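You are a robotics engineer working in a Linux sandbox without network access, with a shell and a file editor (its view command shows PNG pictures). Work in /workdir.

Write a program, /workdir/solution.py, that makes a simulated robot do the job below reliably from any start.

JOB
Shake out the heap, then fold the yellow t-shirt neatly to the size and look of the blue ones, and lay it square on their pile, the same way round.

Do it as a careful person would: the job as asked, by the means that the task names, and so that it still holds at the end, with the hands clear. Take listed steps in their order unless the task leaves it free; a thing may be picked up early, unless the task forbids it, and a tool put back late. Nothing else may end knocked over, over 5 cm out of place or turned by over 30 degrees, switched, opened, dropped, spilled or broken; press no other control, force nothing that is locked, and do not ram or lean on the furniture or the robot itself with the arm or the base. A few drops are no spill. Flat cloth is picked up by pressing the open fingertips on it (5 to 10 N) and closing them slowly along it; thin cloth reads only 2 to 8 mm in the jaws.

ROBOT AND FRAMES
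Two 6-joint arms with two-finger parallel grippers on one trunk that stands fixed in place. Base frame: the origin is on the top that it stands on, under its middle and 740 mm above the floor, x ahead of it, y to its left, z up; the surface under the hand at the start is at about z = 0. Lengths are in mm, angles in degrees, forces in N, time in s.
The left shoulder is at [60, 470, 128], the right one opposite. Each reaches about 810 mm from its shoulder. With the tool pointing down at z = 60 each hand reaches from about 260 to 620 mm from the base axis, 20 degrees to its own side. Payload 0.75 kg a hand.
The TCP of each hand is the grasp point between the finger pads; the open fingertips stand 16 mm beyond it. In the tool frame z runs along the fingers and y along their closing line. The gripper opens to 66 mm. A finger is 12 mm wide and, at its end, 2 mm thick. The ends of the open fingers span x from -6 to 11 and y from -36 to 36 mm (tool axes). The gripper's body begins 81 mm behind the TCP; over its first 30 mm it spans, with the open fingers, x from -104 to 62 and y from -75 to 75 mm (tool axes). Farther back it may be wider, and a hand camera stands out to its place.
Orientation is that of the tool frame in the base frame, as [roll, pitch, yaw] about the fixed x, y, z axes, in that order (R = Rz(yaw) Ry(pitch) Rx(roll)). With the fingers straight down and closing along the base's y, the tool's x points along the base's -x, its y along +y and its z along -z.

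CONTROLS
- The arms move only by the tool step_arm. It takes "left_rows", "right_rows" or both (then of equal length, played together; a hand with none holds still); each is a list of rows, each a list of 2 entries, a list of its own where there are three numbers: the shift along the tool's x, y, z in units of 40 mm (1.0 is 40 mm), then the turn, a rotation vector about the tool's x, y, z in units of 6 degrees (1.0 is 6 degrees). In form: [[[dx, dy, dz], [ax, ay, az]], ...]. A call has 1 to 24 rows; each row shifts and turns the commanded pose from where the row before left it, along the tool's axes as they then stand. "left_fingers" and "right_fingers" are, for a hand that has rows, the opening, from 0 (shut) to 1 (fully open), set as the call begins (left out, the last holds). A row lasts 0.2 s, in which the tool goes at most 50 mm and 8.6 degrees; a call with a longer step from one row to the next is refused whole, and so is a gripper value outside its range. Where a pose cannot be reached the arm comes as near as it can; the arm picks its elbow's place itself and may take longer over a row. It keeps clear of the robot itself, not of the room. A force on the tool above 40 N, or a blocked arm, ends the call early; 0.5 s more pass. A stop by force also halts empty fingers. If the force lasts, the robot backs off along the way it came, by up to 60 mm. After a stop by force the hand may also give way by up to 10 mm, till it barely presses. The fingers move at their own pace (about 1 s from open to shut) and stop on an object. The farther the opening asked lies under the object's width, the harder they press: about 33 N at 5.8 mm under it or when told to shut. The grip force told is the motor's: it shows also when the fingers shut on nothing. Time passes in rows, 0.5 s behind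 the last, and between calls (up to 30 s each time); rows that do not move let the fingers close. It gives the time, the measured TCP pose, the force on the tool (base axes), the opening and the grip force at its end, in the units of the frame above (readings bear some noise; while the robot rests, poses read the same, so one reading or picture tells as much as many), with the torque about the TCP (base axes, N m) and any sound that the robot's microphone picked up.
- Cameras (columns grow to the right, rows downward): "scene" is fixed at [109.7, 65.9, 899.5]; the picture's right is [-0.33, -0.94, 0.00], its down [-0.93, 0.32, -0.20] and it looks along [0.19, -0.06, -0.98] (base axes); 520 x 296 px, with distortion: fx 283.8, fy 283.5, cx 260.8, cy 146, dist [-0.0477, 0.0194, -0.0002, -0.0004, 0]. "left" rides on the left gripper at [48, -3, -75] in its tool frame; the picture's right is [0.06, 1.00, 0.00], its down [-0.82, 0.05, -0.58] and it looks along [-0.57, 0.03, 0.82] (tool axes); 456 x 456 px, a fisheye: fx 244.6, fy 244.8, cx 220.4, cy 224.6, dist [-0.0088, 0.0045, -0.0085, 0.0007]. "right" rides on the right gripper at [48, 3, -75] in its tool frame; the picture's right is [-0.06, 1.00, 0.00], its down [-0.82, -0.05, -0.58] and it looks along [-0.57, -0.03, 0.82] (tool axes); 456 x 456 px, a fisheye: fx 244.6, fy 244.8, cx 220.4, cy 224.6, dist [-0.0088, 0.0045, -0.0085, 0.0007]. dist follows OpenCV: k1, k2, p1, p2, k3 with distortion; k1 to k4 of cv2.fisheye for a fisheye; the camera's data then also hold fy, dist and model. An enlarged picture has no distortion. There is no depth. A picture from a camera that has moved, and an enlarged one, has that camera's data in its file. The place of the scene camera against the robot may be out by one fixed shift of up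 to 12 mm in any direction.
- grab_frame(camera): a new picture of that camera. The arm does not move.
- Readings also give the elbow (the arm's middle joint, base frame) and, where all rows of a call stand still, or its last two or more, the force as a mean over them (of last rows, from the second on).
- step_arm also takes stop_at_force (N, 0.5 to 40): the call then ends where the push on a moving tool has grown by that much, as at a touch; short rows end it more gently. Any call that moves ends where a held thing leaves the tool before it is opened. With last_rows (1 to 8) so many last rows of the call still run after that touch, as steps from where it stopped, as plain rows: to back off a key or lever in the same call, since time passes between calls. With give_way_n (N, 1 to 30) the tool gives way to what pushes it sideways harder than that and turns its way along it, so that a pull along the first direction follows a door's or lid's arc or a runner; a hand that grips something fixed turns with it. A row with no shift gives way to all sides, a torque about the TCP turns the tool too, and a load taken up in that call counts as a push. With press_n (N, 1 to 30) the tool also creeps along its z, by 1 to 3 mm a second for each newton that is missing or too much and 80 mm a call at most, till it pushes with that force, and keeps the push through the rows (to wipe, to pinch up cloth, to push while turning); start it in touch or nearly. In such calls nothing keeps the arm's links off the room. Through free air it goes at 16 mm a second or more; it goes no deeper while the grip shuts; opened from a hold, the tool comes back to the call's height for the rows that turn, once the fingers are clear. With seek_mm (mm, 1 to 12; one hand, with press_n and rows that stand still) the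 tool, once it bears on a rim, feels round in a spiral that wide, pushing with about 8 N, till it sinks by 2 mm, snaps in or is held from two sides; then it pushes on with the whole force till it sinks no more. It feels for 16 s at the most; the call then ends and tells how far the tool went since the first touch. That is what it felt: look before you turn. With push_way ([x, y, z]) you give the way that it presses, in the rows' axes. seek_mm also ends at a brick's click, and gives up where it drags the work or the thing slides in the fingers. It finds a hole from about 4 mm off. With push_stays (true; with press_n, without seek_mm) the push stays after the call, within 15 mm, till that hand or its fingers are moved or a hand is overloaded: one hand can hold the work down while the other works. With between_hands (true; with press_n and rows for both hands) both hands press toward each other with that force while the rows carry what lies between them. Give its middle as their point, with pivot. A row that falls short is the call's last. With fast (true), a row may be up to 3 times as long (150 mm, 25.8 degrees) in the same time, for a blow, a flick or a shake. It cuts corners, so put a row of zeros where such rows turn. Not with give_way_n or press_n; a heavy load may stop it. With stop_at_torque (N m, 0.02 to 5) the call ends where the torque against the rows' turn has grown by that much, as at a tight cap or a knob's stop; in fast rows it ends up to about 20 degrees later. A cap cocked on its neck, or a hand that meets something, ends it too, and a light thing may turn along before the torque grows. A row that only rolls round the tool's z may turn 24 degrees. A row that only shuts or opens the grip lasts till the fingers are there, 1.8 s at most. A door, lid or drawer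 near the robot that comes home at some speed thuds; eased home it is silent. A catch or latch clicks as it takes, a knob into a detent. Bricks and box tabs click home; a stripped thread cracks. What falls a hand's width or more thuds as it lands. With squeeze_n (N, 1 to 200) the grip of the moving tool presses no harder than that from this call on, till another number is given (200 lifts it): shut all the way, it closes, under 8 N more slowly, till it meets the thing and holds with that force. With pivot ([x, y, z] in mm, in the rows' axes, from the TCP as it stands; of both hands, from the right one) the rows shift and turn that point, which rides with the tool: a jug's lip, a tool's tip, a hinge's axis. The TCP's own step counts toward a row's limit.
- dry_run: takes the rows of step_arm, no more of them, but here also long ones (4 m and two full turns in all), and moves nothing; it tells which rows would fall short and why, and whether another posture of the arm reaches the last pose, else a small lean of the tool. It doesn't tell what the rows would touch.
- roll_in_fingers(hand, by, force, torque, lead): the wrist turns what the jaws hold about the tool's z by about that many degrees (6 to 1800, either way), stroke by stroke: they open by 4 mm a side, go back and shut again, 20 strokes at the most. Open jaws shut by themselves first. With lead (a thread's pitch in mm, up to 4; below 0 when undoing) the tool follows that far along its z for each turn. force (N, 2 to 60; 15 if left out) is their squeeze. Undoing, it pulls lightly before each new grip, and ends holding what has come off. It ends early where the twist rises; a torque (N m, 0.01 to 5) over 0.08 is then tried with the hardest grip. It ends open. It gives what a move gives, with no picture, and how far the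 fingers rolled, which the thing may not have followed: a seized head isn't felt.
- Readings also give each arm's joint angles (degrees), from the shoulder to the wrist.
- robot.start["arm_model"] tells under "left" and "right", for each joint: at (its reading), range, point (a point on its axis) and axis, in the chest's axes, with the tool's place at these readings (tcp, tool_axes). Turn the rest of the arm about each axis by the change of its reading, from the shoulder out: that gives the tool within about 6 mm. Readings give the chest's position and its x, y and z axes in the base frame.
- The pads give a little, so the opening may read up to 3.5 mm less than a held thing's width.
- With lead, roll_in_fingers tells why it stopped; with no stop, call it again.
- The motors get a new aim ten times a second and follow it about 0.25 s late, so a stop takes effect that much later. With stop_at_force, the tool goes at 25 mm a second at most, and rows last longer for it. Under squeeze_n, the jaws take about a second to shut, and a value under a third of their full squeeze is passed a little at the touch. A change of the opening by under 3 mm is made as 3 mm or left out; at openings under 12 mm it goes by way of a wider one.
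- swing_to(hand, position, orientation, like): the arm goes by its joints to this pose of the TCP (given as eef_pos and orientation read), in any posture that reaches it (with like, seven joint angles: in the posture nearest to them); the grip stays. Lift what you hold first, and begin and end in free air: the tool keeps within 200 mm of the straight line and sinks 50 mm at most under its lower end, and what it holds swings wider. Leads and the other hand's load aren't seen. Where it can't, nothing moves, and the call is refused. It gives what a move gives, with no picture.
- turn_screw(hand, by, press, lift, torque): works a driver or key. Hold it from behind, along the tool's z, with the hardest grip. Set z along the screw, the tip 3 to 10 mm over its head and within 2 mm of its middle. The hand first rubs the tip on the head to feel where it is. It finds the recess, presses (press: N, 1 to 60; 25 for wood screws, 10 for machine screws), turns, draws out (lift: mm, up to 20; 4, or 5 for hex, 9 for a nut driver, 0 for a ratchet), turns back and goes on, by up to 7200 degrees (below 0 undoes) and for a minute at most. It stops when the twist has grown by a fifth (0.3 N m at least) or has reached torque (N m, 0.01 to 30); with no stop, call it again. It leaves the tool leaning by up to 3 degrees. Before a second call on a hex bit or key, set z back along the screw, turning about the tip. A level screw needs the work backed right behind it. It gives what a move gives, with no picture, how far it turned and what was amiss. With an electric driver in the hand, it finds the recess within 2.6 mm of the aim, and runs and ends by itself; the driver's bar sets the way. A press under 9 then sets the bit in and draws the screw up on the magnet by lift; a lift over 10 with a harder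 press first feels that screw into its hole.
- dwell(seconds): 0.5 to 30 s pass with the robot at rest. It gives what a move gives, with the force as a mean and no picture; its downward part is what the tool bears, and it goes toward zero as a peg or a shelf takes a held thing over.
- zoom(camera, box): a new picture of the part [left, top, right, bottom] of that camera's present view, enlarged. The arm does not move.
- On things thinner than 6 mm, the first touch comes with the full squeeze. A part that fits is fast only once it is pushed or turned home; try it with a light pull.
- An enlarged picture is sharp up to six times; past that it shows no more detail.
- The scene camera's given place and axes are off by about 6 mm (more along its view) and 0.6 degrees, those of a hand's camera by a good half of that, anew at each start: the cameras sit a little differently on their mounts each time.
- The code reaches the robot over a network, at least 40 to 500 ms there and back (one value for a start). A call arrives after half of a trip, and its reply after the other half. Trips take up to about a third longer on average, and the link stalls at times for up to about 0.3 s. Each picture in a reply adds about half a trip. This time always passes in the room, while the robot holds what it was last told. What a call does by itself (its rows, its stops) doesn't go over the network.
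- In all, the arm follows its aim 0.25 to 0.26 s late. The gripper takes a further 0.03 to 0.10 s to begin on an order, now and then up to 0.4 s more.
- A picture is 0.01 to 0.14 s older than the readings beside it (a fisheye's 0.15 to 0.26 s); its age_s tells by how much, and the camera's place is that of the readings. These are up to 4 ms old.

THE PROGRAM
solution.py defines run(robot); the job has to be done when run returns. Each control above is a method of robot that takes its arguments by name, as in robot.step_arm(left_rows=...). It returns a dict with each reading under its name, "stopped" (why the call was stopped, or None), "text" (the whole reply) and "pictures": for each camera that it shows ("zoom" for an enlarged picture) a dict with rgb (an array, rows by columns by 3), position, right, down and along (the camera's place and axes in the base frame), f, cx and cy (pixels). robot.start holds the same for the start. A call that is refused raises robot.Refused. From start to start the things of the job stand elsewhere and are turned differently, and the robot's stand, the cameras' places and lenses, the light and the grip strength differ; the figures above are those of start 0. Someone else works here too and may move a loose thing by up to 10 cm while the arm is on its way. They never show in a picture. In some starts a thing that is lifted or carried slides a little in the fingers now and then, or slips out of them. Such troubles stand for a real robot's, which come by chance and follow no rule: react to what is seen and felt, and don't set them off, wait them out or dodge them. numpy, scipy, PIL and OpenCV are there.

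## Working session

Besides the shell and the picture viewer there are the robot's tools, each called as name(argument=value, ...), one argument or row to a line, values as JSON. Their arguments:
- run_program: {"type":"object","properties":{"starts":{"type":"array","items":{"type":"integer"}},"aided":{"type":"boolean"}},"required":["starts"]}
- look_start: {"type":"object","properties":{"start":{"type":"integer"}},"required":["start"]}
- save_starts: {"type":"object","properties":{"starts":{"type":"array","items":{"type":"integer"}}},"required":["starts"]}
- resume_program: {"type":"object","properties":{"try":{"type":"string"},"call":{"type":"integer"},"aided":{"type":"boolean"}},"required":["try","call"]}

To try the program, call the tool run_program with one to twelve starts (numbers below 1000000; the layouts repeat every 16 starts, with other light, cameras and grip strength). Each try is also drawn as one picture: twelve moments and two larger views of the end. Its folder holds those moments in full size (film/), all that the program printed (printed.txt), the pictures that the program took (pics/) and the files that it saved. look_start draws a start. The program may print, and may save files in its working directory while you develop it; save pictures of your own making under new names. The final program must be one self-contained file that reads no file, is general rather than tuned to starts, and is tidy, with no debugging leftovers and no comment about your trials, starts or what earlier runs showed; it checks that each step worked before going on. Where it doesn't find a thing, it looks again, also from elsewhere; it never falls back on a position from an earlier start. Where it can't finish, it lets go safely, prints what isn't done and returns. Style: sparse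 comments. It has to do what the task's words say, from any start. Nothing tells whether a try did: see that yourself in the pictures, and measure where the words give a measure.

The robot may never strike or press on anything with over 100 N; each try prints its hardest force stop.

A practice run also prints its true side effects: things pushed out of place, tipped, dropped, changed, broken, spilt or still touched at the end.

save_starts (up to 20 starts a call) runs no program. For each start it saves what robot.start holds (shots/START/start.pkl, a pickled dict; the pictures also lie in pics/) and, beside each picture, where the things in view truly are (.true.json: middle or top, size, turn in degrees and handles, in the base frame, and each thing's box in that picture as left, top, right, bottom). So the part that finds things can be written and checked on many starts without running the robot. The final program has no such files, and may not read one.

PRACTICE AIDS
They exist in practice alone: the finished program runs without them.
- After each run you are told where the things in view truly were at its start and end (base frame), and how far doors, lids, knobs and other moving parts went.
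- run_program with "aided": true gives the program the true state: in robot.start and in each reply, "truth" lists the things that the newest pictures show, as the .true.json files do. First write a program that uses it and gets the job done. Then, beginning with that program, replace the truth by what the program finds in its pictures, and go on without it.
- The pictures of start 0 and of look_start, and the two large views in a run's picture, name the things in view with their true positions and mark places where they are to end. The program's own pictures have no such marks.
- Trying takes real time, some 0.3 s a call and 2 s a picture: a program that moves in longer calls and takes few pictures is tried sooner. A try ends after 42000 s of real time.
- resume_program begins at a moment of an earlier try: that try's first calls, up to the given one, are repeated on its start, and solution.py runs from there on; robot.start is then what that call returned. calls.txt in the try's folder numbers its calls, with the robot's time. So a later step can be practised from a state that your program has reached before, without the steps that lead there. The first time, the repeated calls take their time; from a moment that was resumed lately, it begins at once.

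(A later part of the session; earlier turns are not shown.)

```bash
cd /workdir && cat src/d_shirt.py src/d_tpile.py src/e_hands.py
```

```text
# ---------------------------------------------------------------- the shirt's shape

# Half of the flat shirt's outline as (across, down from the collar's tips).
HALF = np.array([(0, 16), (30, 11), (52, 0), (74, 18), (132, 45), (190, 80), (242, 120), (201, 188), (160, 180),
                 (157, 437)], float)
OUTLINE = np.vstack([HALF[1:], HALF[::-1] * (-1, 1)])
SLEEVE_TIP, HEM_CORNER, PRINT = HALF[6], HALF[9], np.array([0.0, 110.0])


def clip_polygon(polygon, heights):
    """The part of a polygon whose corners' heights are below zero."""
    after, next_heights = np.roll(polygon, -1, axis=0), np.roll(heights, -1)
    cuts = polygon + (after - polygon) * (heights / (heights - next_heights + 1e-9))[:, None]
    keep = np.stack([heights <= 0, heights * next_heights < 0], axis=1)
    return np.stack([polygon, cuts], axis=1)[keep]


class Lie:
    """How the shirt lies: the place and heading of its middle, and one straight fold or none."""

    MIDDLE = np.array([0.0, 220.0])

    def __init__(self, x, y, angle, fold_angle, fold_distance):
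        self.values = np.array([x, y, angle, fold_angle, fold_distance])
        self.middle = self.values[:2]
        self.across, self.down = along(angle - 90), along(angle)
        self.normal = along(fold_angle)
        self.far = 1 if self.across[0] > 0 else -1
        self.fit = 0.0

    def beyond_fold(self, points):
        return (np.asarray(points, float) - self.MIDDLE) @ self.normal - self.values[4]

    def place(self, points):
        """Where points of the flat shirt lie on the table."""
        points = np.asarray(points, float)
        folded = points - self.MIDDLE - 2 * np.maximum(self.beyond_fold(points), 0)[..., None] * self.normal
        return self.middle + folded @ np.array([self.across, self.down])

    def locate(self, places):
        """Where places on the table lie on the shirt's unfolded part."""
        return (np.asarray(places, float) - self.middle) @ np.array([self.across, self.down]).T + self.MIDDLE

    def is_clear(self, point):
        """Whether no distant part of the shirt lies over or under this point."""
        beyond = self.beyond_fold(point)
        twin = point - 2 * beyond * self.normal
        return abs(beyond) < 40 or cv2.pointPolygonTest(OUTLINE.astype("f4"), twin.tolist(), True) < -8

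    def parts(self):
        heights = self.beyond_fold(OUTLINE)
        return [self.place(p) for p in (clip_polygon(OUTLINE, heights), clip_polygon(OUTLINE, -heights)) if len(p) > 2]

    def samples(self, spacing):
        """A grid of the places that the shirt covers."""
        origin = self.middle - 420
        return origin + spacing * np.argwhere(paint(self.parts(), (840 // spacing,) * 2, origin, spacing))


def fit_lie(view, cloth):
    """The lie that covers the cloth best; its fit is the shared area over the joint one, or 0 if too little shows."""
    centre = view.places[cloth].mean(0)

    def refine(values, step, rounds):
        real, seen = cloth[::step, ::step], view.seen[::step, ::step]
        return climb(lambda v: overlap(paint(Lie(*v).parts(), real.shape, view.origin, CELL * step) & seen, real),
                     values, np.array([14, 14, 5, 6, 12]) * step / 3, rounds)

    folds = [(a, d) for a in range(0, 360, 12) for d in (0, 25, 50, 80, 110, 140)] + [(0, 400)]
    angles = np.arange(0, 360, 8)
    turns = np.array([(along(a - 90), along(a)) for a in angles])
    known = ndimage.uniform_filter(np.where(view.seen, cloth, 0.5), 5)
    guesses = []
    for fold in folds:
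        points = Lie(0, 0, 90, *fold).samples(15)
        middle = points.mean(0)
        shared = view.at(known, centre + (points - middle) @ turns).sum(1) * 15 ** 2
        best = shared.argmax()
        joint = len(points) * 15 ** 2 + cloth.sum() * CELL ** 2 - shared[best]
        guesses.append((shared[best] / joint, [*centre - middle @ turns[best], angles[best], *fold]))

    ranked = sorted(guesses, key=lambda g: -g[0])[:14]
    ranked = sorted((refine(v, 3, 110) for _, v in ranked), key=lambda g: -g[0])[:3]
    fit, values = max((refine(v, 1, 160) for _, v in ranked), key=lambda g: g[0])
    lie = Lie(*values)
    lie.fit = fit if view.at(view.seen, lie.samples(15)).mean() > 0.72 else 0.0
    return lie


class Band:
    """The partly folded shirt, measured from its outline; its way leads from the collar to the other end."""

    def __init__(self, points, way):
        self.points, self.way = points, way
        for _ in range(2):
            self.way = unit(self.middle(self.length() - 45) - self.middle(70))

    def length(self):
        return np.ptp(self.points @ self.way)

    def sides(self, depth, span=20):
        """Both side edges at a depth from the collar's tips."""
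        down, across = self.points @ self.way, along(heading(self.way) + 90)
        near = np.abs(down - down.min() - depth) < span
        if not near.any():
            raise Setback("the shirt is not folded into a band")
        return self.way * (down.min() + depth) + np.outer(np.percentile(self.points[near] @ across, (1, 99)), across)

    def middle(self, depth):
        return self.sides(depth).mean(0)

    def width(self, depth):
        return distance(*self.sides(depth)) + 4

    def bulge(self):
        """How far anything sticks out beyond the straight run of either side."""
        depths = np.arange(55, self.length() - 25, 8)
        edges = np.array([self.sides(d, 5) for d in depths]) @ along(heading(self.way) + 90) * (-1, 1)
        rests = [edge - stats.theilslopes(edge, depths)[0] * depths for edge in edges.T]
        return max(rest.max() - np.median(rest) for rest in rests)


# ---------------------------------------------------------------- the pile's shape

PILE_LENGTH, PILE_WIDTH, PILE_HEIGHT = 229.0, 189.0, 42.0
PACKET_TOP = PILE_HEIGHT + 18
PILE_AREA = (60, 560, -640, 80)
# Half of a folded blue shirt's outline as (ahead of its middle, to the side); the collar is at the back.
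PILE_HALF = np.array([(-98, 0), (-102, 28), (-114, 48), (-100, 64), (-94, 82), (-70, 89), (95, 86), (108, 72),
                      (111, 0)], float)
PILE_OUTLINE = np.vstack([PILE_HALF, PILE_HALF[::-1] * (1, -1)])
# The ways in which the pile can be pushed, against its heading, and how far from its middle the fingers then touch it.
PUSH_REACH = {0: 120.0, 90: 98.0, 180: 115.0, 270: 99.0}
RUN_UP = 55.0


class Pile:
    """Where the pile lies; it heads from its collar to its fold."""

    def __init__(self, x, y, angle):
        self.middle, self.angle = np.array([x, y]), angle
        self.ahead, self.side = along(angle), along(angle + 90)
        self.fit = self.share_seen = 0.0

    def place(self, points):
        return self.middle + np.asarray(points, float) @ np.array([self.ahead, self.side])

    def locate(self, places):
        return (np.asarray(places, float) - self.middle) @ np.array([self.ahead, self.side]).T

    def gap(self, place):
        """How far a place lies outside the pile; below zero within it."""
        return -cv2.pointPolygonTest(PILE_OUTLINE.astype("f4"), self.locate(place).tolist(), True)

    def silhouette(self, view, cover=None):
        """What the pile hides in a view; the cover is the outline of a shirt on top of it."""
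        layers = [view.shown_at(self.place(PILE_OUTLINE), height) for height in (6, 21, PILE_HEIGHT - 8)]
        if cover is not None:
            layers.append(view.shown_at(self.place(cover), PACKET_TOP))
        return paint(layers, view.seen.shape, view.origin, CELL)

    def pushed(self, way, length, turn):
        return Pile(*self.middle + length * along(self.angle + way + turn / 2), self.angle + turn)


def fit_pile(view, angles, cover=None):
    """The pile whose silhouette matches the view best; its fit is 0 where too little of it shows."""
    mask = view.blue() if cover is None else view.blue() | view.yellow()
    if mask.sum() * CELL ** 2 < 6000:
        return Pile(0, 0, 0)
    x, y = view.places[mask].mean(0)

    def score(values):
        return overlap(Pile(*values).silhouette(view, cover) & view.seen, mask)

    rough = [climb(score, (x, y, angle), (20, 20, 12), 60) for angle in angles]
    fit, values = climb(score, max(rough, key=lambda r: r[0] + 0.03 * along(r[1][2])[0])[1], (4, 4, 3), 120)
    pile = Pile(*values[:2], wrap(values[2]))
    pile.fit, pile.share_seen = fit, view.seen[pile.silhouette(view, cover)].mean()
    return pile


# ---------------------------------------------------------------- handling cloth

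OPENING = 0.6
PRESS, LIGHT_PRESS = 6.0, 3.0
HOVER = 34.0
MAST_CLEARANCE = 165.0


def grip_yaw(hand, place, wanted):
    """The yaw nearest to the wanted one at which both fingertips lie level and the hand clears the mast."""
    out = float(bearing(hand, place))
    if not np.linalg.norm(reaching_leans(hand, [*place, 8.0])) < 4:
        return out
    if np.linalg.norm(place) < MAST_CLEARANCE:
        wanted = heading(place) + wrap(wanted - heading(place), 180)
        return out + np.clip(wrap(wanted - out), -150, 150)
    return out + wrap(wanted - out, 180)


class Grip:
    """Where the open fingertips come down, how the hand stands and sweeps, and the least thickness that it must get."""

    def __init__(self, place, yaw, lean, sweep, least):
        self.place, self.yaw, self.lean, self.sweep, self.least = place, yaw, lean, sweep, least


def ridge(hand, place, way, least=1.4):
    """A grip that pinches up a ridge of cloth, along the way if the hand can turn so."""
    return Grip(place, grip_yaw(hand, place, way), np.zeros(2), np.zeros(2), least)


def scoop(hand, edge, way, lean, opening=OPENING, least=1.4):
    """A grip on all layers at an edge: the outer finger comes down beside them and sweeps that way, in beneath."""
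    half = 33 * opening
    place = edge + along(way) * (half - 14)
    return Grip(place, free_yaw(hand, place, way - 90), lean, along(way) * half, least)


def register(seen_by_hand, scene, cloth, place):
    """The shift that, with a slight turn, lays the hand's view on the scene camera's, and how well they then agree."""
    span = 20
    weight = np.exp(-np.sum((seen_by_hand.places - place) ** 2, axis=-1) / (2 * 65.0 ** 2)) * seen_by_hand.seen
    patch = (np.where(seen_by_hand.yellow(), 1, -1) * weight).astype("f4")
    cells = np.moveaxis(np.indices(np.add(patch.shape, 2 * span)), 0, -1) - span
    shifts = CELL * cells[:2 * span + 1, :2 * span + 1]
    matches = []
    for turn in range(-9, 10):
        axes = np.array([along(turn), along(turn + 90)])
        known = scene.at(np.where(cloth, 1, -1) * scene.seen, place + (seen_by_hand.origin + CELL * cells - place) @ axes)
        shared = cv2.matchTemplate(known, patch, cv2.TM_CCORR)
        possible = cv2.matchTemplate(np.abs(known), np.abs(patch), cv2.TM_CCORR)
        score = shared - 0.9 * possible - 0.06 * np.sum(shifts ** 2, axis=-1) - 0.5 * turn ** 2
        best = np.unravel_index(score.argmax(), score.shape)
        matches.append((score[best], shifts[best] @ axes, shared[best] / (possible[best] + 1)))
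    return max(matches, key=lambda match: match[0])[1:]


def has_moved(before, after):
    """Whether a mask now covers much that lay well outside it."""
    return np.count_nonzero(after & (ndimage.distance_transform_edt(~before) * CELL > 10)) * CELL ** 2 > 1200


class Handler:
    """Looks at the shirt, pinches it and lets it go."""

    def __init__(self, robot):
        self.robot = robot
        self.arms = Arms(robot)
        self.scene = self.cloth = self.pile = None
        self.misses = 0
        self.whole = robot.grab_frame(camera="scene")["pictures"]["scene"]
        for hand in HANDS:
            self.arms.offset[hand][2] = 3.0

    def scene_view(self, area=WORK_AREA, height=4.0):
        """The top view from an enlarged scene picture of the area."""
        u, v, _ = project(self.whole, [(x, y, height) for x in area[:2] for y in area[2:]])
        rows, columns = self.whole["rgb"].shape[:2]
        box = np.clip([u.min(), v.min(), u.max(), v.max()], 0, [columns, rows] * 2).astype(int).tolist()
        return TopView(self.robot.zoom(camera="scene", box=box)["pictures"]["zoom"], area, height)

    def hand_view(self, hand, area, height):
        picture = dict(self.robot.grab_frame(camera=hand)["pictures"][hand])
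        picture["position"] = np.asarray(picture["position"]) - self.arms.offset[hand]
        tcp, turn = self.arms.pose(hand)
        return view_past_fingers(picture, tcp - self.arms.offset[hand], turn, area, height)

    def view_from_above(self, hand, place, yaw, area, height):
        self.arms.move({hand: [(*place, 350)]}, {hand: yaw}, leans=UPRIGHT, rest=2)
        view = self.hand_view(hand, area, height)
        self.arms.park([hand])
        return view

    def wide_view(self, hand, place, area, height):
        """The scene camera's top view, completed by what a hand sees from high above a place."""
        extra = self.view_from_above(hand, place, 0.0, area, height)
        view = self.scene_view(area, height)
        view.rgb[~view.seen] = extra.rgb[~view.seen]
        view.seen |= extra.seen
        return view

    def look(self, height=4.0, area=WORK_AREA):
        """Find the yellow shirt; gives the places that it covers."""
        self.scene = self.scene_view(area, height)
        for place in ((250, 250), (420, 300)):
            if self.scene.yellow().sum() * CELL ** 2 < 9000 and self.arms.width("left") > 12:
                self.scene = self.wide_view("left", place, area, height)
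        self.cloth = self.scene.yellow()
        if self.cloth.sum() * CELL ** 2 < 6000:
            raise Setback("the yellow shirt is not in sight")
        return self.scene.places[self.cloth]

    def complete(self, outlines):
        """Take the shirt to lie within these outlines wherever the scene camera cannot see."""
        self.cloth |= paint(outlines, self.cloth.shape, self.scene.origin, CELL) & ~self.scene.seen
        self.scene.seen[:] = True
        return self.scene.places[self.cloth]

    def inside(self, place, depth=17.0):
        """The place that lies so deep in the cloth from its outline nearest to the given place."""
        points = self.scene.places[self.cloth]
        edge = points[np.linalg.norm(points - place, axis=1).argmin()]
        return edge + depth * unit(points[np.linalg.norm(points - edge, axis=1) < 45].mean(0) - edge)

    def edge_along(self, start, way):
        """Where a line from a place in the cloth first leaves it."""
        steps = np.arange(300.0)
        return start + way * steps[np.argmin(self.scene.at(self.cloth, start + np.outer(steps, way)) > 0.5)]

    def can_pinch(self, hand, place):
        return (205 < distance(place, SHOULDER[hand]) < 700 and np.linalg.norm(place) > 115 and 60 < place[0] < 490
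                and self.pile.gap(place) > 33)

    def sight(self, hand, place, height):
        """Correct the hand's offset by what its camera sees around the place."""
        view = self.hand_view(hand, around(place, 130), height)
        shift, agreement = register(view, self.scene, self.cloth, place)
        log("sight", hand, place.round(), shift, round(agreement, 3), self.arms.offset[hand].round(1), view=view)
        if agreement < 0.9 or np.linalg.norm(shift) > 14:
            if has_moved(self.cloth, self.scene_view(height=self.scene.height).yellow()):
                raise Miss("the shirt has been moved")
        if agreement > 0.85:
            self.arms.offset[hand][:2] -= shift

    def pinch(self, grips, opening=OPENING, floor=0.0, height=0.0, travel=100.0):
        """Take hold of cloth of some height on a firm floor, each hand with its grip."""
        arms, ways = self.arms, {}
        for hand, grip in grips.items():
            beyond = grip.place + 20 * along(grip.yaw)
            x, y, z = arms.tip(hand)
            ways[hand] = [(x, y, max(z, floor + travel - 30)), (*beyond, floor + travel),
                          (*beyond, floor + height + HOVER)]
        arms.move(ways, {h: grip.yaw for h, grip in grips.items()}, opening, rest=1,
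                  leans={h: grip.lean for h, grip in grips.items()})
        for hand, grip in grips.items():
            self.sight(hand, grip.place, floor + height + 4)
        aims = {h: grip.place + arms.lag(h)[:2] for h, grip in grips.items()}
        arms.move({h: [(*aim, floor + height + 24), (*aim, floor + height / 2 + 9)] for h, aim in aims.items()}, pace=14)
        self.touch_down(grips)
        scoops = {h: grip.sweep for h, grip in grips.items() if grip.sweep.any()}
        ridges = {h: grip.sweep for h, grip in grips.items() if h not in scoops}
        if not floor:
            for hand in ridges:
                arms.offset[hand][2] += np.clip(arms.tip(hand)[2], -8, 8) / 2
        if scoops:
            self.close(scoops, 0.0, LIGHT_PRESS)
        if ridges:
            self.close(ridges, 0.11, PRESS)
            arms.stay(ridges, 2, 0.0)
        for hand, grip in grips.items():
            if not self.holds(hand) or (arms.width(hand) < grip.least and self.misses < 2):
                raise Miss(f"the {hand} hand has not got all the cloth")

    def touch_down(self, hands):
        arms = self.arms
        for rows in (4, 3, 3, 4):
            before = {h: arms.tip(h)[2] for h in hands}
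            arms.stay(hands, rows, press_n=PRESS)
            if all(arms.readings[h + "_force"][2] > PRESS + 2 or before[h] - arms.tip(h)[2] < 2 for h in hands):
                return

    def close(self, sweeps, opening, push):
        arms = self.arms
        try:
            arms.play({h: [(arms.command[h][0] + np.r_[sweep * part, 0], arms.command[h][1])
                           for part in (0.3, 0.6, 0.85, 1, 1)] for h, sweep in sweeps.items()}, opening, press_n=push)
        except Setback:
            arms.stay(sweeps, 4, 0.0)

    def holds(self, hand):
        return 0.6 < self.arms.width(hand) < 14

    def check_hold(self, hands):
        for hand in hands:
            if not self.holds(hand):
                raise Setback(f"the {hand} hand has lost the cloth")

    def release(self, sweeps, opening):
        """Let go and brush the held edge flat."""
        self.check_hold(sweeps)
        self.arms.stay(sweeps, 2, opening)
        tips = {h: self.arms.tip(h, True) + (*sweep, 2) for h, sweep in sweeps.items()}
        self.arms.move({h: [tip, tip + (*np.multiply(sweeps[h], 0.3), 45)] for h, tip in tips.items()}, pace=30)

    def let_go(self, hands=HANDS):
        """Set down on the table whatever the hands hold, open them and draw them back."""
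        arms = self.arms
        for _ in range(4):
            try:
                tips = {h: arms.tip(h) for h in hands if self.holds(h)}
                if any(tip[2] > 90 or tip[0] > 490 for tip in tips.values()):
                    arms.park([h for h in hands if h not in tips])
                    shift = (290, 60) - np.mean(list(tips.values()), axis=0)[:2]
                    arms.move({h: [(*tip[:2] + shift, z) for z in (max(tip[2], 200), 70)] for h, tip in tips.items()})
                arms.stay(hands, 2, OPENING)
                return arms.park(hands)
            except Setback as trouble:
                print("While letting go:", trouble)

    def persist(self, step, hands=HANDS):
        """Carry out a step, anew where its grip misses."""
        try:
            for self.misses in range(4):
                try:
                    return step()
                except Miss as miss:
                    print("Gripping again:", miss); log("SETBACK", miss)
                    self.let_go(hands)
        finally:
            self.misses = 0
        raise Setback("the grip keeps missing")
```

```bash
cd /workdir && cat src/e_open.py; diff src_v8/f_fold.py src/f_fold.py; diff src_v8/g_stack.py src/g_stack.py
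```

```text
# ---------------------------------------------------------------- opening the shirt out

# Points of the shirt's outline, each with the way that the outline faces there.
SHOULDER_SEAM = ((138, 49), (0.5, -0.87))
MID_SLEEVE = ((190, 80), (0.55, -0.83))
CUFF_TIP = (SLEEVE_TIP, (1.0, 0.0))
HEM_TIP = (HEM_CORNER, (0.71, 0.71))
# The lines by which the shirt is held: along its side, and along a side's fold.
SIDE_LINE = np.array([(130, 64), (145, 425)], float)
FOLD_LINE = np.array([(93, 45), (86, 423)], float)


class Opener(Handler):
    """Shakes the heap out and lays the shirt face down, collar to the left, its near side folded in."""

    def open_out(self):
        lays, rough_lays, by_fold, correction = 0, 0, False, np.zeros(2)
        for _ in range(12):
            lie = self.lie()
            flat = lie.fit > 0.935 and self.far_side_is_flat(lie)
            face_up = self.shows_print(lie)
            errors = lie.beyond_fold(FOLD_LINE * (-lie.far, 1))
            log("lie", lie.values.round(), round(lie.fit, 3), flat, face_up, errors.round(), self.robot.blues(), view=self.scene, marks=lie.parts()); self.robot.tell()
            if flat and not face_up:
                if np.all(np.abs(errors) < (17, 22)):
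                    return lie
                correction = np.clip(correction + 0.6 * errors * by_fold, -18, 18)
            if self.arms.clock() > TIME_LIMIT:
                break
            by_fold = flat and face_up
            side = lie.fit > 0.78 and (flat or rough_lays < 2) and self.free_pair(lie, SHOULDER_SEAM, 1)
            diagonal = lie.fit > 0.9 and not rough_lays and self.free_pair(lie, CUFF_TIP, -1)
            try:
                if by_fold:
                    self.lay_by_fold(lie, correction)
                elif side:
                    self.lay_by_side(side, shake=lie.fit < 0.935)
                elif diagonal:
                    self.pinch_pair(diagonal)
                    self.spread_slanted(min(distance(*diagonal.values()), 445))
                else:
                    self.shake_out(lie, lays)
                lays, rough_lays = lays + 1, rough_lays + 1 if side and not flat else 0
            except Setback as trouble:
                print("Looking again:", trouble); log("SETBACK", trouble)
                lays = 0
                self.let_go()
        raise Setback("the shirt does not lie open")

    def lie(self):
        self.look()
        lie = fit_lie(self.scene, self.cloth)
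        if lie.fit > 0.85:
            self.complete(lie.parts())
        return lie

    def shows_print(self, lie):
        near = np.linalg.norm(self.scene.places - lie.place(PRINT), axis=-1) < 65
        return np.count_nonzero(self.scene.red() & self.cloth & near) * CELL ** 2 > 60

    @staticmethod
    def far_side_is_flat(lie):
        points = np.array([(-40, 10), (-40, 437), SLEEVE_TIP, HEM_CORNER]) * (lie.far, 1)
        return lie.down[1] < -0.9 and lie.beyond_fold(points).max() < 8

    def find(self, lie, feature, sign):
        """Where to pinch a feature on one side of the shirt, or None where it does not lie free."""
        point, outward = np.multiply(feature, (sign, 1))
        place = lie.place(point)
        outward = unit(lie.place(point + outward) - place)
        steps = self.scene.places[self.cloth] - place
        steps = steps[np.linalg.norm(steps, axis=1) < 70]
        if not len(steps) or not lie.is_clear(point):
            return None
        step = steps[(steps @ outward - (steps @ along(heading(outward) + 90)) ** 2 / 70).argmax()]
        if np.linalg.norm(step) > 58:
            return None
        place, base = self.inside(place + step), SHOULDER["left"][:2]
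        return place + unit(place - base) * np.clip(207 - distance(place, base), 0, 40)

    def free_pair(self, lie, feature, hem_side):
        """The feature for the left hand and the hem's corner on its side (1) or the other (-1) for the right, or None."""
        for sign in sorted((1, -1), key=lambda s: -lie.place(SIDE_LINE * (s, 1))[:, 0].sum()):
            places = {"left": self.find(lie, feature, sign), "right": self.find(lie, HEM_TIP, sign * hem_side)}
            if all(place is not None and self.can_pinch(h, place) for h, place in places.items()):
                arm_lines = [np.linspace(SHOULDER[h][:2], places[h], 20) for h in HANDS]
                if np.linalg.norm(arm_lines[0][:, None] - arm_lines[1], axis=-1).min() > 200:
                    return places
        return None

    def protrusion(self, bias=(0, 0)):
        """The tip of what sticks out farthest from the bulk of the cloth, within the left hand's reach."""
        bulk = ndimage.distance_transform_edt(self.cloth) * CELL
        out = ndimage.distance_transform_edt(bulk < min(45, 0.8 * bulk.max())) + self.scene.places @ bias
        out[~ndimage.binary_erosion(self.scene.seen, iterations=12)] = -np.inf
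        for tip in self.scene.places[self.cloth][np.argsort(-out[self.cloth])][::10]:
            if self.can_pinch("left", tip):
                return self.inside(tip)
        raise Setback("the shirt lies out of reach")

    def shake_out(self, lie, lays):
        """Hang the shirt from a sleeve, then from there and its farthest corner, and lay it down."""
        sleeves = [self.find(lie, MID_SLEEVE, sign) for sign in (1, -1) if lie.fit > 0.78 and abs(lie.values[4]) > 15]
        sleeves = [place for place in sleeves if place is not None and self.can_pinch("left", place)]
        # Once it has been laid down, the corners that were not held lie on its far side.
        bias = 3 * along(25 * (-1) ** lays) * (lays > 0)
        self.trail(max(sleeves, key=lambda place: place[0]) if sleeves else self.protrusion(bias))
        self.spread_slanted(self.persist(self.take_far_end, ["right"]))

    def trail(self, place, floor=0.0, height=0.0):
        """Hang the shirt from one place, shake it and draw it out straight; the left hand keeps hold."""
        arms = self.arms
        centre = self.scene.places[self.cloth].mean(0)
        self.pinch({"left": ridge("left", place, heading(place - centre))}, floor=floor, height=height, travel=140)
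        arms.move({"left": [(*place, floor + 130), (230, -60, 420), (190, -115, 540)]}, {"left": -78.0})
        arms.shake(["left"], (130, 40, -25))
        arms.move({"left": [(260, 70, 380), (330, 260, 170), (390, 390, 70), (425, 470, 35)]}, {"left": -20.0})
        self.check_hold(["left"])

    def take_far_end(self):
        """Pinch the trailed shirt's free end; gives the span between the hands."""
        points, held = self.look(), self.arms.tip("left")[:2]
        end = self.inside(points[np.linalg.norm(points - held, axis=1).argmax()])
        log("rope", end.round(), round(distance(held, end)), view=self.scene, marks=[end]); self.robot.tell()
        if distance(held, end) < 325 or not self.can_pinch("right", end):
            raise Setback("the shirt is still bunched")
        self.pinch({"right": ridge("right", end, heading(held - end))})
        return min(distance(held, end), 505)

    def lay_by_side(self, places, shake):
        pile_edge = (self.pile.place(PILE_OUTLINE) + self.arms.scene_error())[:, 1].max()
        self.lay_by(places, SIDE_LINE, 130, (116, np.clip(pile_edge + 82, -165, -88)), shake)

    def lay_by_fold(self, lie, correction):
        """Turn the shirt face down by its far fold line, so that the side beyond it falls onto the back."""
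        top, hem = lie.place((FOLD_LINE + np.outer(correction, (1, 0))) * (lie.far, 1))
        places = {"left": self.edge_along(top + 25 * lie.down, -lie.down) + 17 * lie.down,
                  "right": self.edge_along(hem - 25 * lie.down, lie.down) - 15 * lie.down}
        if self.pile.gap(places["right"]) < 36:
            return self.shake_out(lie, 1)
        self.lay_by(places, FOLD_LINE, 145, (200, -86), shake=False, least=2.6)

    def lay_by(self, places, line, ahead, end, shake, least=1.4):
        """Hold the shirt by a line from shoulder to hem and lay it out, the shoulder so far ahead, the hem at the end."""
        top, hem = places["left"], places["right"]
        self.pinch_pair(places, least)
        span = np.clip(distance(top, hem) - distance(*line), 0, 12) + line[1, 1] - line[0, 1] - 4
        ends = {"left": np.array([ahead, end[1] + np.sqrt(span ** 2 - (ahead - end[0]) ** 2)]), "right": end}
        turn = wrap(heading(ends["right"] - ends["left"]) - heading(hem - top))
        self.spread(ends, {h: self.arms.yaw[h] + turn for h in HANDS}, shake)

    def pinch_pair(self, places, least=1.4):
        way = heading(places["right"] - places["left"])
        log("lay", *[p.round() for p in places.values()], round(distance(*places.values())), view=self.scene, marks=places.values())
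        self.pinch({h: ridge(h, place, way, least) for h, place in places.items()})

    def spread_slanted(self, span):
        """Shake and lay down the shirt that is held by two opposite corners."""
        slant = np.clip((span - 400) * 1.4, 0, 130)
        self.spread({"left": (110 + slant, np.sqrt(span ** 2 - slant ** 2) - 120), "right": (110, -120)},
                    {"left": -60.0, "right": 70.0}, shake=True)

    def spread(self, ends, yaws, shake):
        """Hang the shirt between the hands, beyond the table's edge, and draw it back over the edge to the ends."""
        arms = self.arms
        ends = {h: end - arms.scene_error() for h, end in ends.items()}
        rise, near = (ends["right"][0] - ends["left"][0]) / 2, (ends["right"][0] + ends["left"][0]) / 2

        def way(*stations):
            return {h: [(x + (ends[h][0] - near) * (1 - up), ends[h][1], z + sign * rise * up)
                        for x, z, up in stations] for h, sign in SIDES.items()}

        lift = way((440, 300, 0.7), (490, 430, 1))
        arms.move({h: [arms.tip(h) + (0, 0, 70)] + lift[h] for h in HANDS}, yaws)
        if shake:
            arms.shake(HANDS, (-120, 0, -20))
        self.check_hold(HANDS)
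        arms.move(way((600, 380, 1), (610, 270, 1), (540, 170, 0.7), (near + 190, 75, 0.2), (near + 60, 25, 0),
                      (near, 11, 0)))
        self.release(dict.fromkeys(HANDS, (-22, 0)), 0.35)
        arms.park()
5,7c5,13
< # The strip's width at two depths. It tapers, so that its sides overlap at the hem and one grip takes both.
< STRIP_WIDTHS = ((70, 182.0), (400, 138.0))
< COLLAR_LINE = 194.0
---
> # The strip's width at two depths. It tapers a little, so that the hem stays hidden behind the shoulders.
> STRIP_WIDTHS = ((70, 182.0), (400, 168.0))
> COLLAR_LINE = 190.0
> SPLAY = 27.0
> 
> 
> def splay(angle):
>     """The leans that keep two hands apart while they hold one edge, side by side across that heading."""
>     return {h: along(angle - 90 * sign) * SPLAY for h, sign in SIDES.items()}
14c20
<         """Turn the far sleeve and side onto the back; gives the strip's outline and where its sides overlap."""
---
>         """Turn the far sleeve and side onto the back; gives the strip's outline."""
27a34,35
>         leans = -8 * out - np.outer(np.arange(55), down)
>         lean = leans[arms.first_reaching("right", side_edge, leans)]
29c37
<                  "right": scoop("right", side_edge, -out, heading(-out) - 90, -8 * out)}
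---
>                  "right": scoop("right", side_edge, heading(-out), lean)}
43c51
<         return clip_polygon(body, (body - line[0]) @ normal), 0.7 * lack
---
>         return clip_polygon(body, (body - line[0]) @ normal)
45,47c53,79
<     def fold_hem(self, outline, seam):
<         """Draw the strip into the right hand's reach and turn its hem up to the collar."""
<         arms = self.arms
---
>     def pinch_end(self, band, height, least):
>         """Take the band near both corners of its end; gives half the span between the hands."""
>         down, depth, angle = band.way, band.length() - 40, heading(-band.way)
>         half, grips = max(band.width(depth) / 2 - 30, 50), {}
>         for hand, sign in SIDES.items():
>             edge = self.edge_along(band.middle(depth) + along(angle + 90) * sign * half, down)
>             if self.pile.gap(edge) < 34:
>                 raise Setback("the folded shirt lies too near the pile")
>             # Near the end of its reach a hand takes the edge aslant.
>             ways = angle - sign * np.arange(65)
>             leans = np.array([splay(way)[hand] + 12 * along(way) for way in ways])
>             best = self.arms.first_reaching(hand, edge, leans)
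>             grips[hand] = scoop(hand, edge, ways[best], leans[best], 0.7, least)
>         log("end", {h: (g.place.round(), round(g.yaw), g.lean.round()) for h, g in grips.items()}, round(angle))
>         self.pinch(grips, 0.7, height=height)
>         return half
> 
>     def move_edge(self, half, stations, **options):
>         """Carry the edge between the hands through stations: its middle's place and the heading across it."""
>         ways = {h: [(*(x, y) + along(angle + 90) * sign * half, z) for x, y, z, angle in stations]
>                 for h, sign in SIDES.items()}
>         last = stations[-1][3]
>         self.arms.move(ways, dict.fromkeys(HANDS, last - 90), leans=splay(last), **options)
>         self.check_hold(HANDS)
> 
>     def fold_hem(self, outline):
>         """Draw the strip by its hem until both hands reach the collar, and turn the hem up to it."""
50c82
<         log("strip", round(strip.length()), [round(strip.width(t)) for t in (70, 220, 400)], round(strip.bulge(), 1), round(seam), view=self.scene); self.robot.tell()
---
>         log("strip", round(strip.length()), [round(strip.width(t)) for t in (70, 220, 400)], round(strip.bulge(), 1), view=self.scene); self.robot.tell()
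54,63c86,90
<         down = strip.way
<         aside = along(heading(down) + 90) * seam
<         edge = self.edge_along(strip.middle(390) + aside, down)
<         if self.pile.gap(edge) < 40:
<             raise Setback("the hem lies too near the pile")
<         self.pinch({"right": scoop("right", edge, -down, heading(down) - 90, -14 * down, 0.8, 4.2)}, 0.8, height=3)
<         start = arms.tip("right")[:2]
<         top = np.array([max(start[0], 275), start[1] + 62 - max(strip.middle(16)[1] - COLLAR_LINE, 20)])
<         arms.move({"right": [(*start + (top - start) * k, z) for k, z in ((0.2, 60), (0.5, 120), (1, 175))]}, pace=30)
<         self.check_hold(["right"])
---
>         half = self.pinch_end(strip, 3, 2.6) + 3
>         start, down = np.mean([self.arms.tip(h)[:2] for h in HANDS], axis=0), strip.way
>         top = start + down * (max(strip.middle(16)[1] - COLLAR_LINE, 20) - 62) + (12, 0)
>         self.move_edge(half, [(*start + (top - start) * k, z, heading(-down))
>                               for k, z in ((0.2, 60), (0.5, 120), (1, 175))], pace=30)
66,74c93,103
<         chest = Band(points[points @ down < np.min(points @ down) + 220], down).middle(70)
<         down = unit(top - aside - chest)
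<         target = self.edge_along(chest, -down) + 24 * down + aside
<         log("dragged", target.round(), round(heading(down)), view=self.scene, marks=[target])
<         arms.move({"right": [(*top + (target - top) * k, z)
<                              for k, z in ((0.3, 170), (0.55, 145), (0.8, 93), (0.95, 48), (1, 22))]},
<                   {"right": arms.yaw["right"] + wrap(heading(down) - heading(strip.way))}, leans=UPRIGHT, pace=30)
<         self.release({"right": -30 * down}, 0.4)
<         arms.park()
---
>         collar = np.min(points @ down)
>         chest, out = points[np.abs(points @ down - collar - 70) < 20], along(heading(down) + 90)
>         drift = np.percentile(chest @ out, 99) - strip.sides(70)[1] @ out
>         target = down * (collar + 47) + out * (strip.middle(70) @ out + np.clip(drift, -20, 20))
>         down = unit(top - target)
>         log("dragged", target.round(), round(drift), round(heading(down)), view=self.scene, marks=[target]); self.robot.tell(); snap(self, HANDS, "drag")
>         self.move_edge(half, [(*top + (target - top) * k, z, heading(-down))
>                               for k, z in ((0.3, 170), (0.55, 145), (0.8, 93), (0.95, 48), (1, 22))], pace=30)
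>         snap(self, HANDS, "hem")
>         self.release(dict.fromkeys(HANDS, -30 * down), 0.4)
>         self.arms.park()
5c5
< SPLAY, STRETCH = 27.0, 6.0
---
> STRETCH = 6.0
12,16d11
< def splay(angle):
<     """The leans that keep two hands apart while they hold one edge, side by side across that heading."""
<     return {h: along(angle - 90 * sign) * SPLAY for h, sign in SIDES.items()}
< 
< 
161c156
<         half = self.pinch_fold(packet, pile) + STRETCH
---
>         half = self.pinch_end(packet, 8, 4.0) + STRETCH
184,203d178
< 
<     def pinch_fold(self, packet, pile):
<         """Take the packet near both corners of its fold; gives half the span between the hands."""
<         down, depth, angle = packet.way, packet.length() - 40, heading(-packet.way)
<         half = max(packet.width(depth) / 2 - 29, 50)
<         edges = {h: self.edge_along(packet.middle(depth) + along(angle + 90) * sign * half, down)
<                  for h, sign in SIDES.items()}
<         if min(pile.gap(edge) for edge in edges.values()) < 34:
<             raise Setback("the folded shirt lies too near the pile")
<         grips = {h: scoop(h, edges[h], -down, angle - 90, splay(angle)[h] - 12 * down, 0.7, 4.0) for h in HANDS}
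<         self.pinch(grips, 0.7, height=8)
<         return half
< 
<     def move_edge(self, half, stations, **options):
<         """Carry the edge between the hands through stations: its middle's place and the heading across it."""
<         ways = {h: [(*(x, y) + along(angle + 90) * sign * half, z) for x, y, z, angle in stations]
<                 for h, sign in SIDES.items()}
<         last = stations[-1][3]
<         self.arms.move(ways, dict.fromkeys(HANDS, last - 90), leans=splay(last), **options)
<         self.check_hold(HANDS)
```

```bash
cd /workdir && python3 dev/ends.py 43 && cp tmp/m.png tmp/m43.png; cat dev/ends.py; cat dev/hem.py; ls runs | tail -30
```

```text
import sys,glob,json,cv2,numpy as np
for f in sorted(glob.glob('/workdir/src/*.py')): exec(open(f).read())
def load(f):
    p=json.load(open(f[:-3]+'json')); p['rgb']=cv2.imread(f)[...,::-1].copy(); return p
ims=[]
for d in sorted(glob.glob('/workdir/runs/%03d_*'%int(sys.argv[1])),key=lambda d:int(d.split('start')[-1])):
    best=None
    for f in sorted(glob.glob(d+'/pics/*_zoom.png'),key=lambda f:int(f.split('/')[-1].split('_')[0]))[::-1][:12]:
        p=load(f); v=TopView(p,(60,560,-640,80),60.); y=v.yellow(); r=(v.red()&y).sum()
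        if y.sum()*4<25000 or r<40:
            if best: break
            continue
        c=v.places[y].mean(0); dark=(v.rgb.max(-1)[(np.linalg.norm(v.places-c,axis=-1)<135)&v.seen]<70).mean()
        if best is None or (c[1]>best[0][1]-8 and dark<0.12): best=(c,p,f)
    if best is None: print(d,'none'); continue
    c,p,f=best; CELL=0.8; v=TopView(p,around(c,170),60.); y=v.yellow(); (_,_),(w,h),a=cv2.minAreaRect(v.places[y].astype('f4')); fill=y.sum()*CELL**2/w/h; CELL=2.0
    im=np.ascontiguousarray(v.rgb[::-1,::-1,::-1])[:424,:424].copy(); cv2.putText(im,f"{d.split('start')[-1]} {f.split('/')[-1][:3]} {max(w,h):.0f}x{min(w,h):.0f} fill {fill:.2f}",(3,18),0,0.6,(0,0,0),2); ims.append(im)
while len(ims)%4: ims.append(ims[0]*0)
cv2.imwrite('/workdir/tmp/m.png',np.vstack([np.hstack(ims[i:i+4]) for i in range(0,len(ims),4)]))
import sys,glob,re,ast,numpy as np
for f in sorted(glob.glob('/workdir/src/*.py')): exec(open(f).read())
for run in sys.argv[1:]:
 for d in sorted(glob.glob('/workdir/runs/%03d_*'%int(run)),key=lambda d:int(d.split('start')[-1])):
    L=open(d+'/log.txt').read().split('\n'); tag=''; out=[]; P=None
    for l in L:
        m=re.match(r'<v\d+> (strip|dragged|half|held|laid)',l)
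        if m: tag=m.group(1)
        if '> sight' in l and tag=='half': tag='hang'
        m=re.search(r'\[\(\[([-\d.]+), ([-\d.]+), 31.0\], ([-\d.]+)\)',l)
        if m: P=Pile(*map(float,m.groups()))
        if l.startswith('    truth') and tag:
            T=ast.literal_eval(l[10:]); C=np.array(T['own_corners'],float); N=np.array(T['neck'],float); K=np.array(T['corners'],float)
            if tag in('hang','laid'):
                c=np.c_[P.locate(C[:,:2]),C[:,2]]; n=P.locate(N[:2]); k=np.c_[P.locate(K[:,:2]),K[:,2]]
            else:
                F=Pile(*N[:2],heading(K[:,:2].mean(0)-N[:2])); c=np.c_[F.locate(C[:,:2]),C[:,2]]; n=None
            h=c[:2][np.argsort(c[:2,1])].round().astype(int).tolist()
            if tag=='laid': out.append(f"\n      laid hem {h} sleeves {c[2:].round().astype(int).tolist()} neck {n.round()} corners {k[:,:2].round().astype(int).tolist()} top {T['top_z']}")
            elif tag!='held' and not (out and out[-1].startswith(tag)): out.append(f"{tag} {h}"+(f" neck {n.round()}" if n is not None else ''))
    print(d.split('start')[-1],*out)
042_start110
042_start111
042_start97
042_start98
042_start99
043_start112
043_start113
043_start114
043_start115
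043_start116
043_start118
043_start119
043_start120
043_start121
043_start124
043_start125
043_start127
044_start112
045_start129
045_start130
045_start131
045_start132
045_start133
045_start134
045_start135
045_start136
045_start138
045_start139
045_start142
045_start143
```

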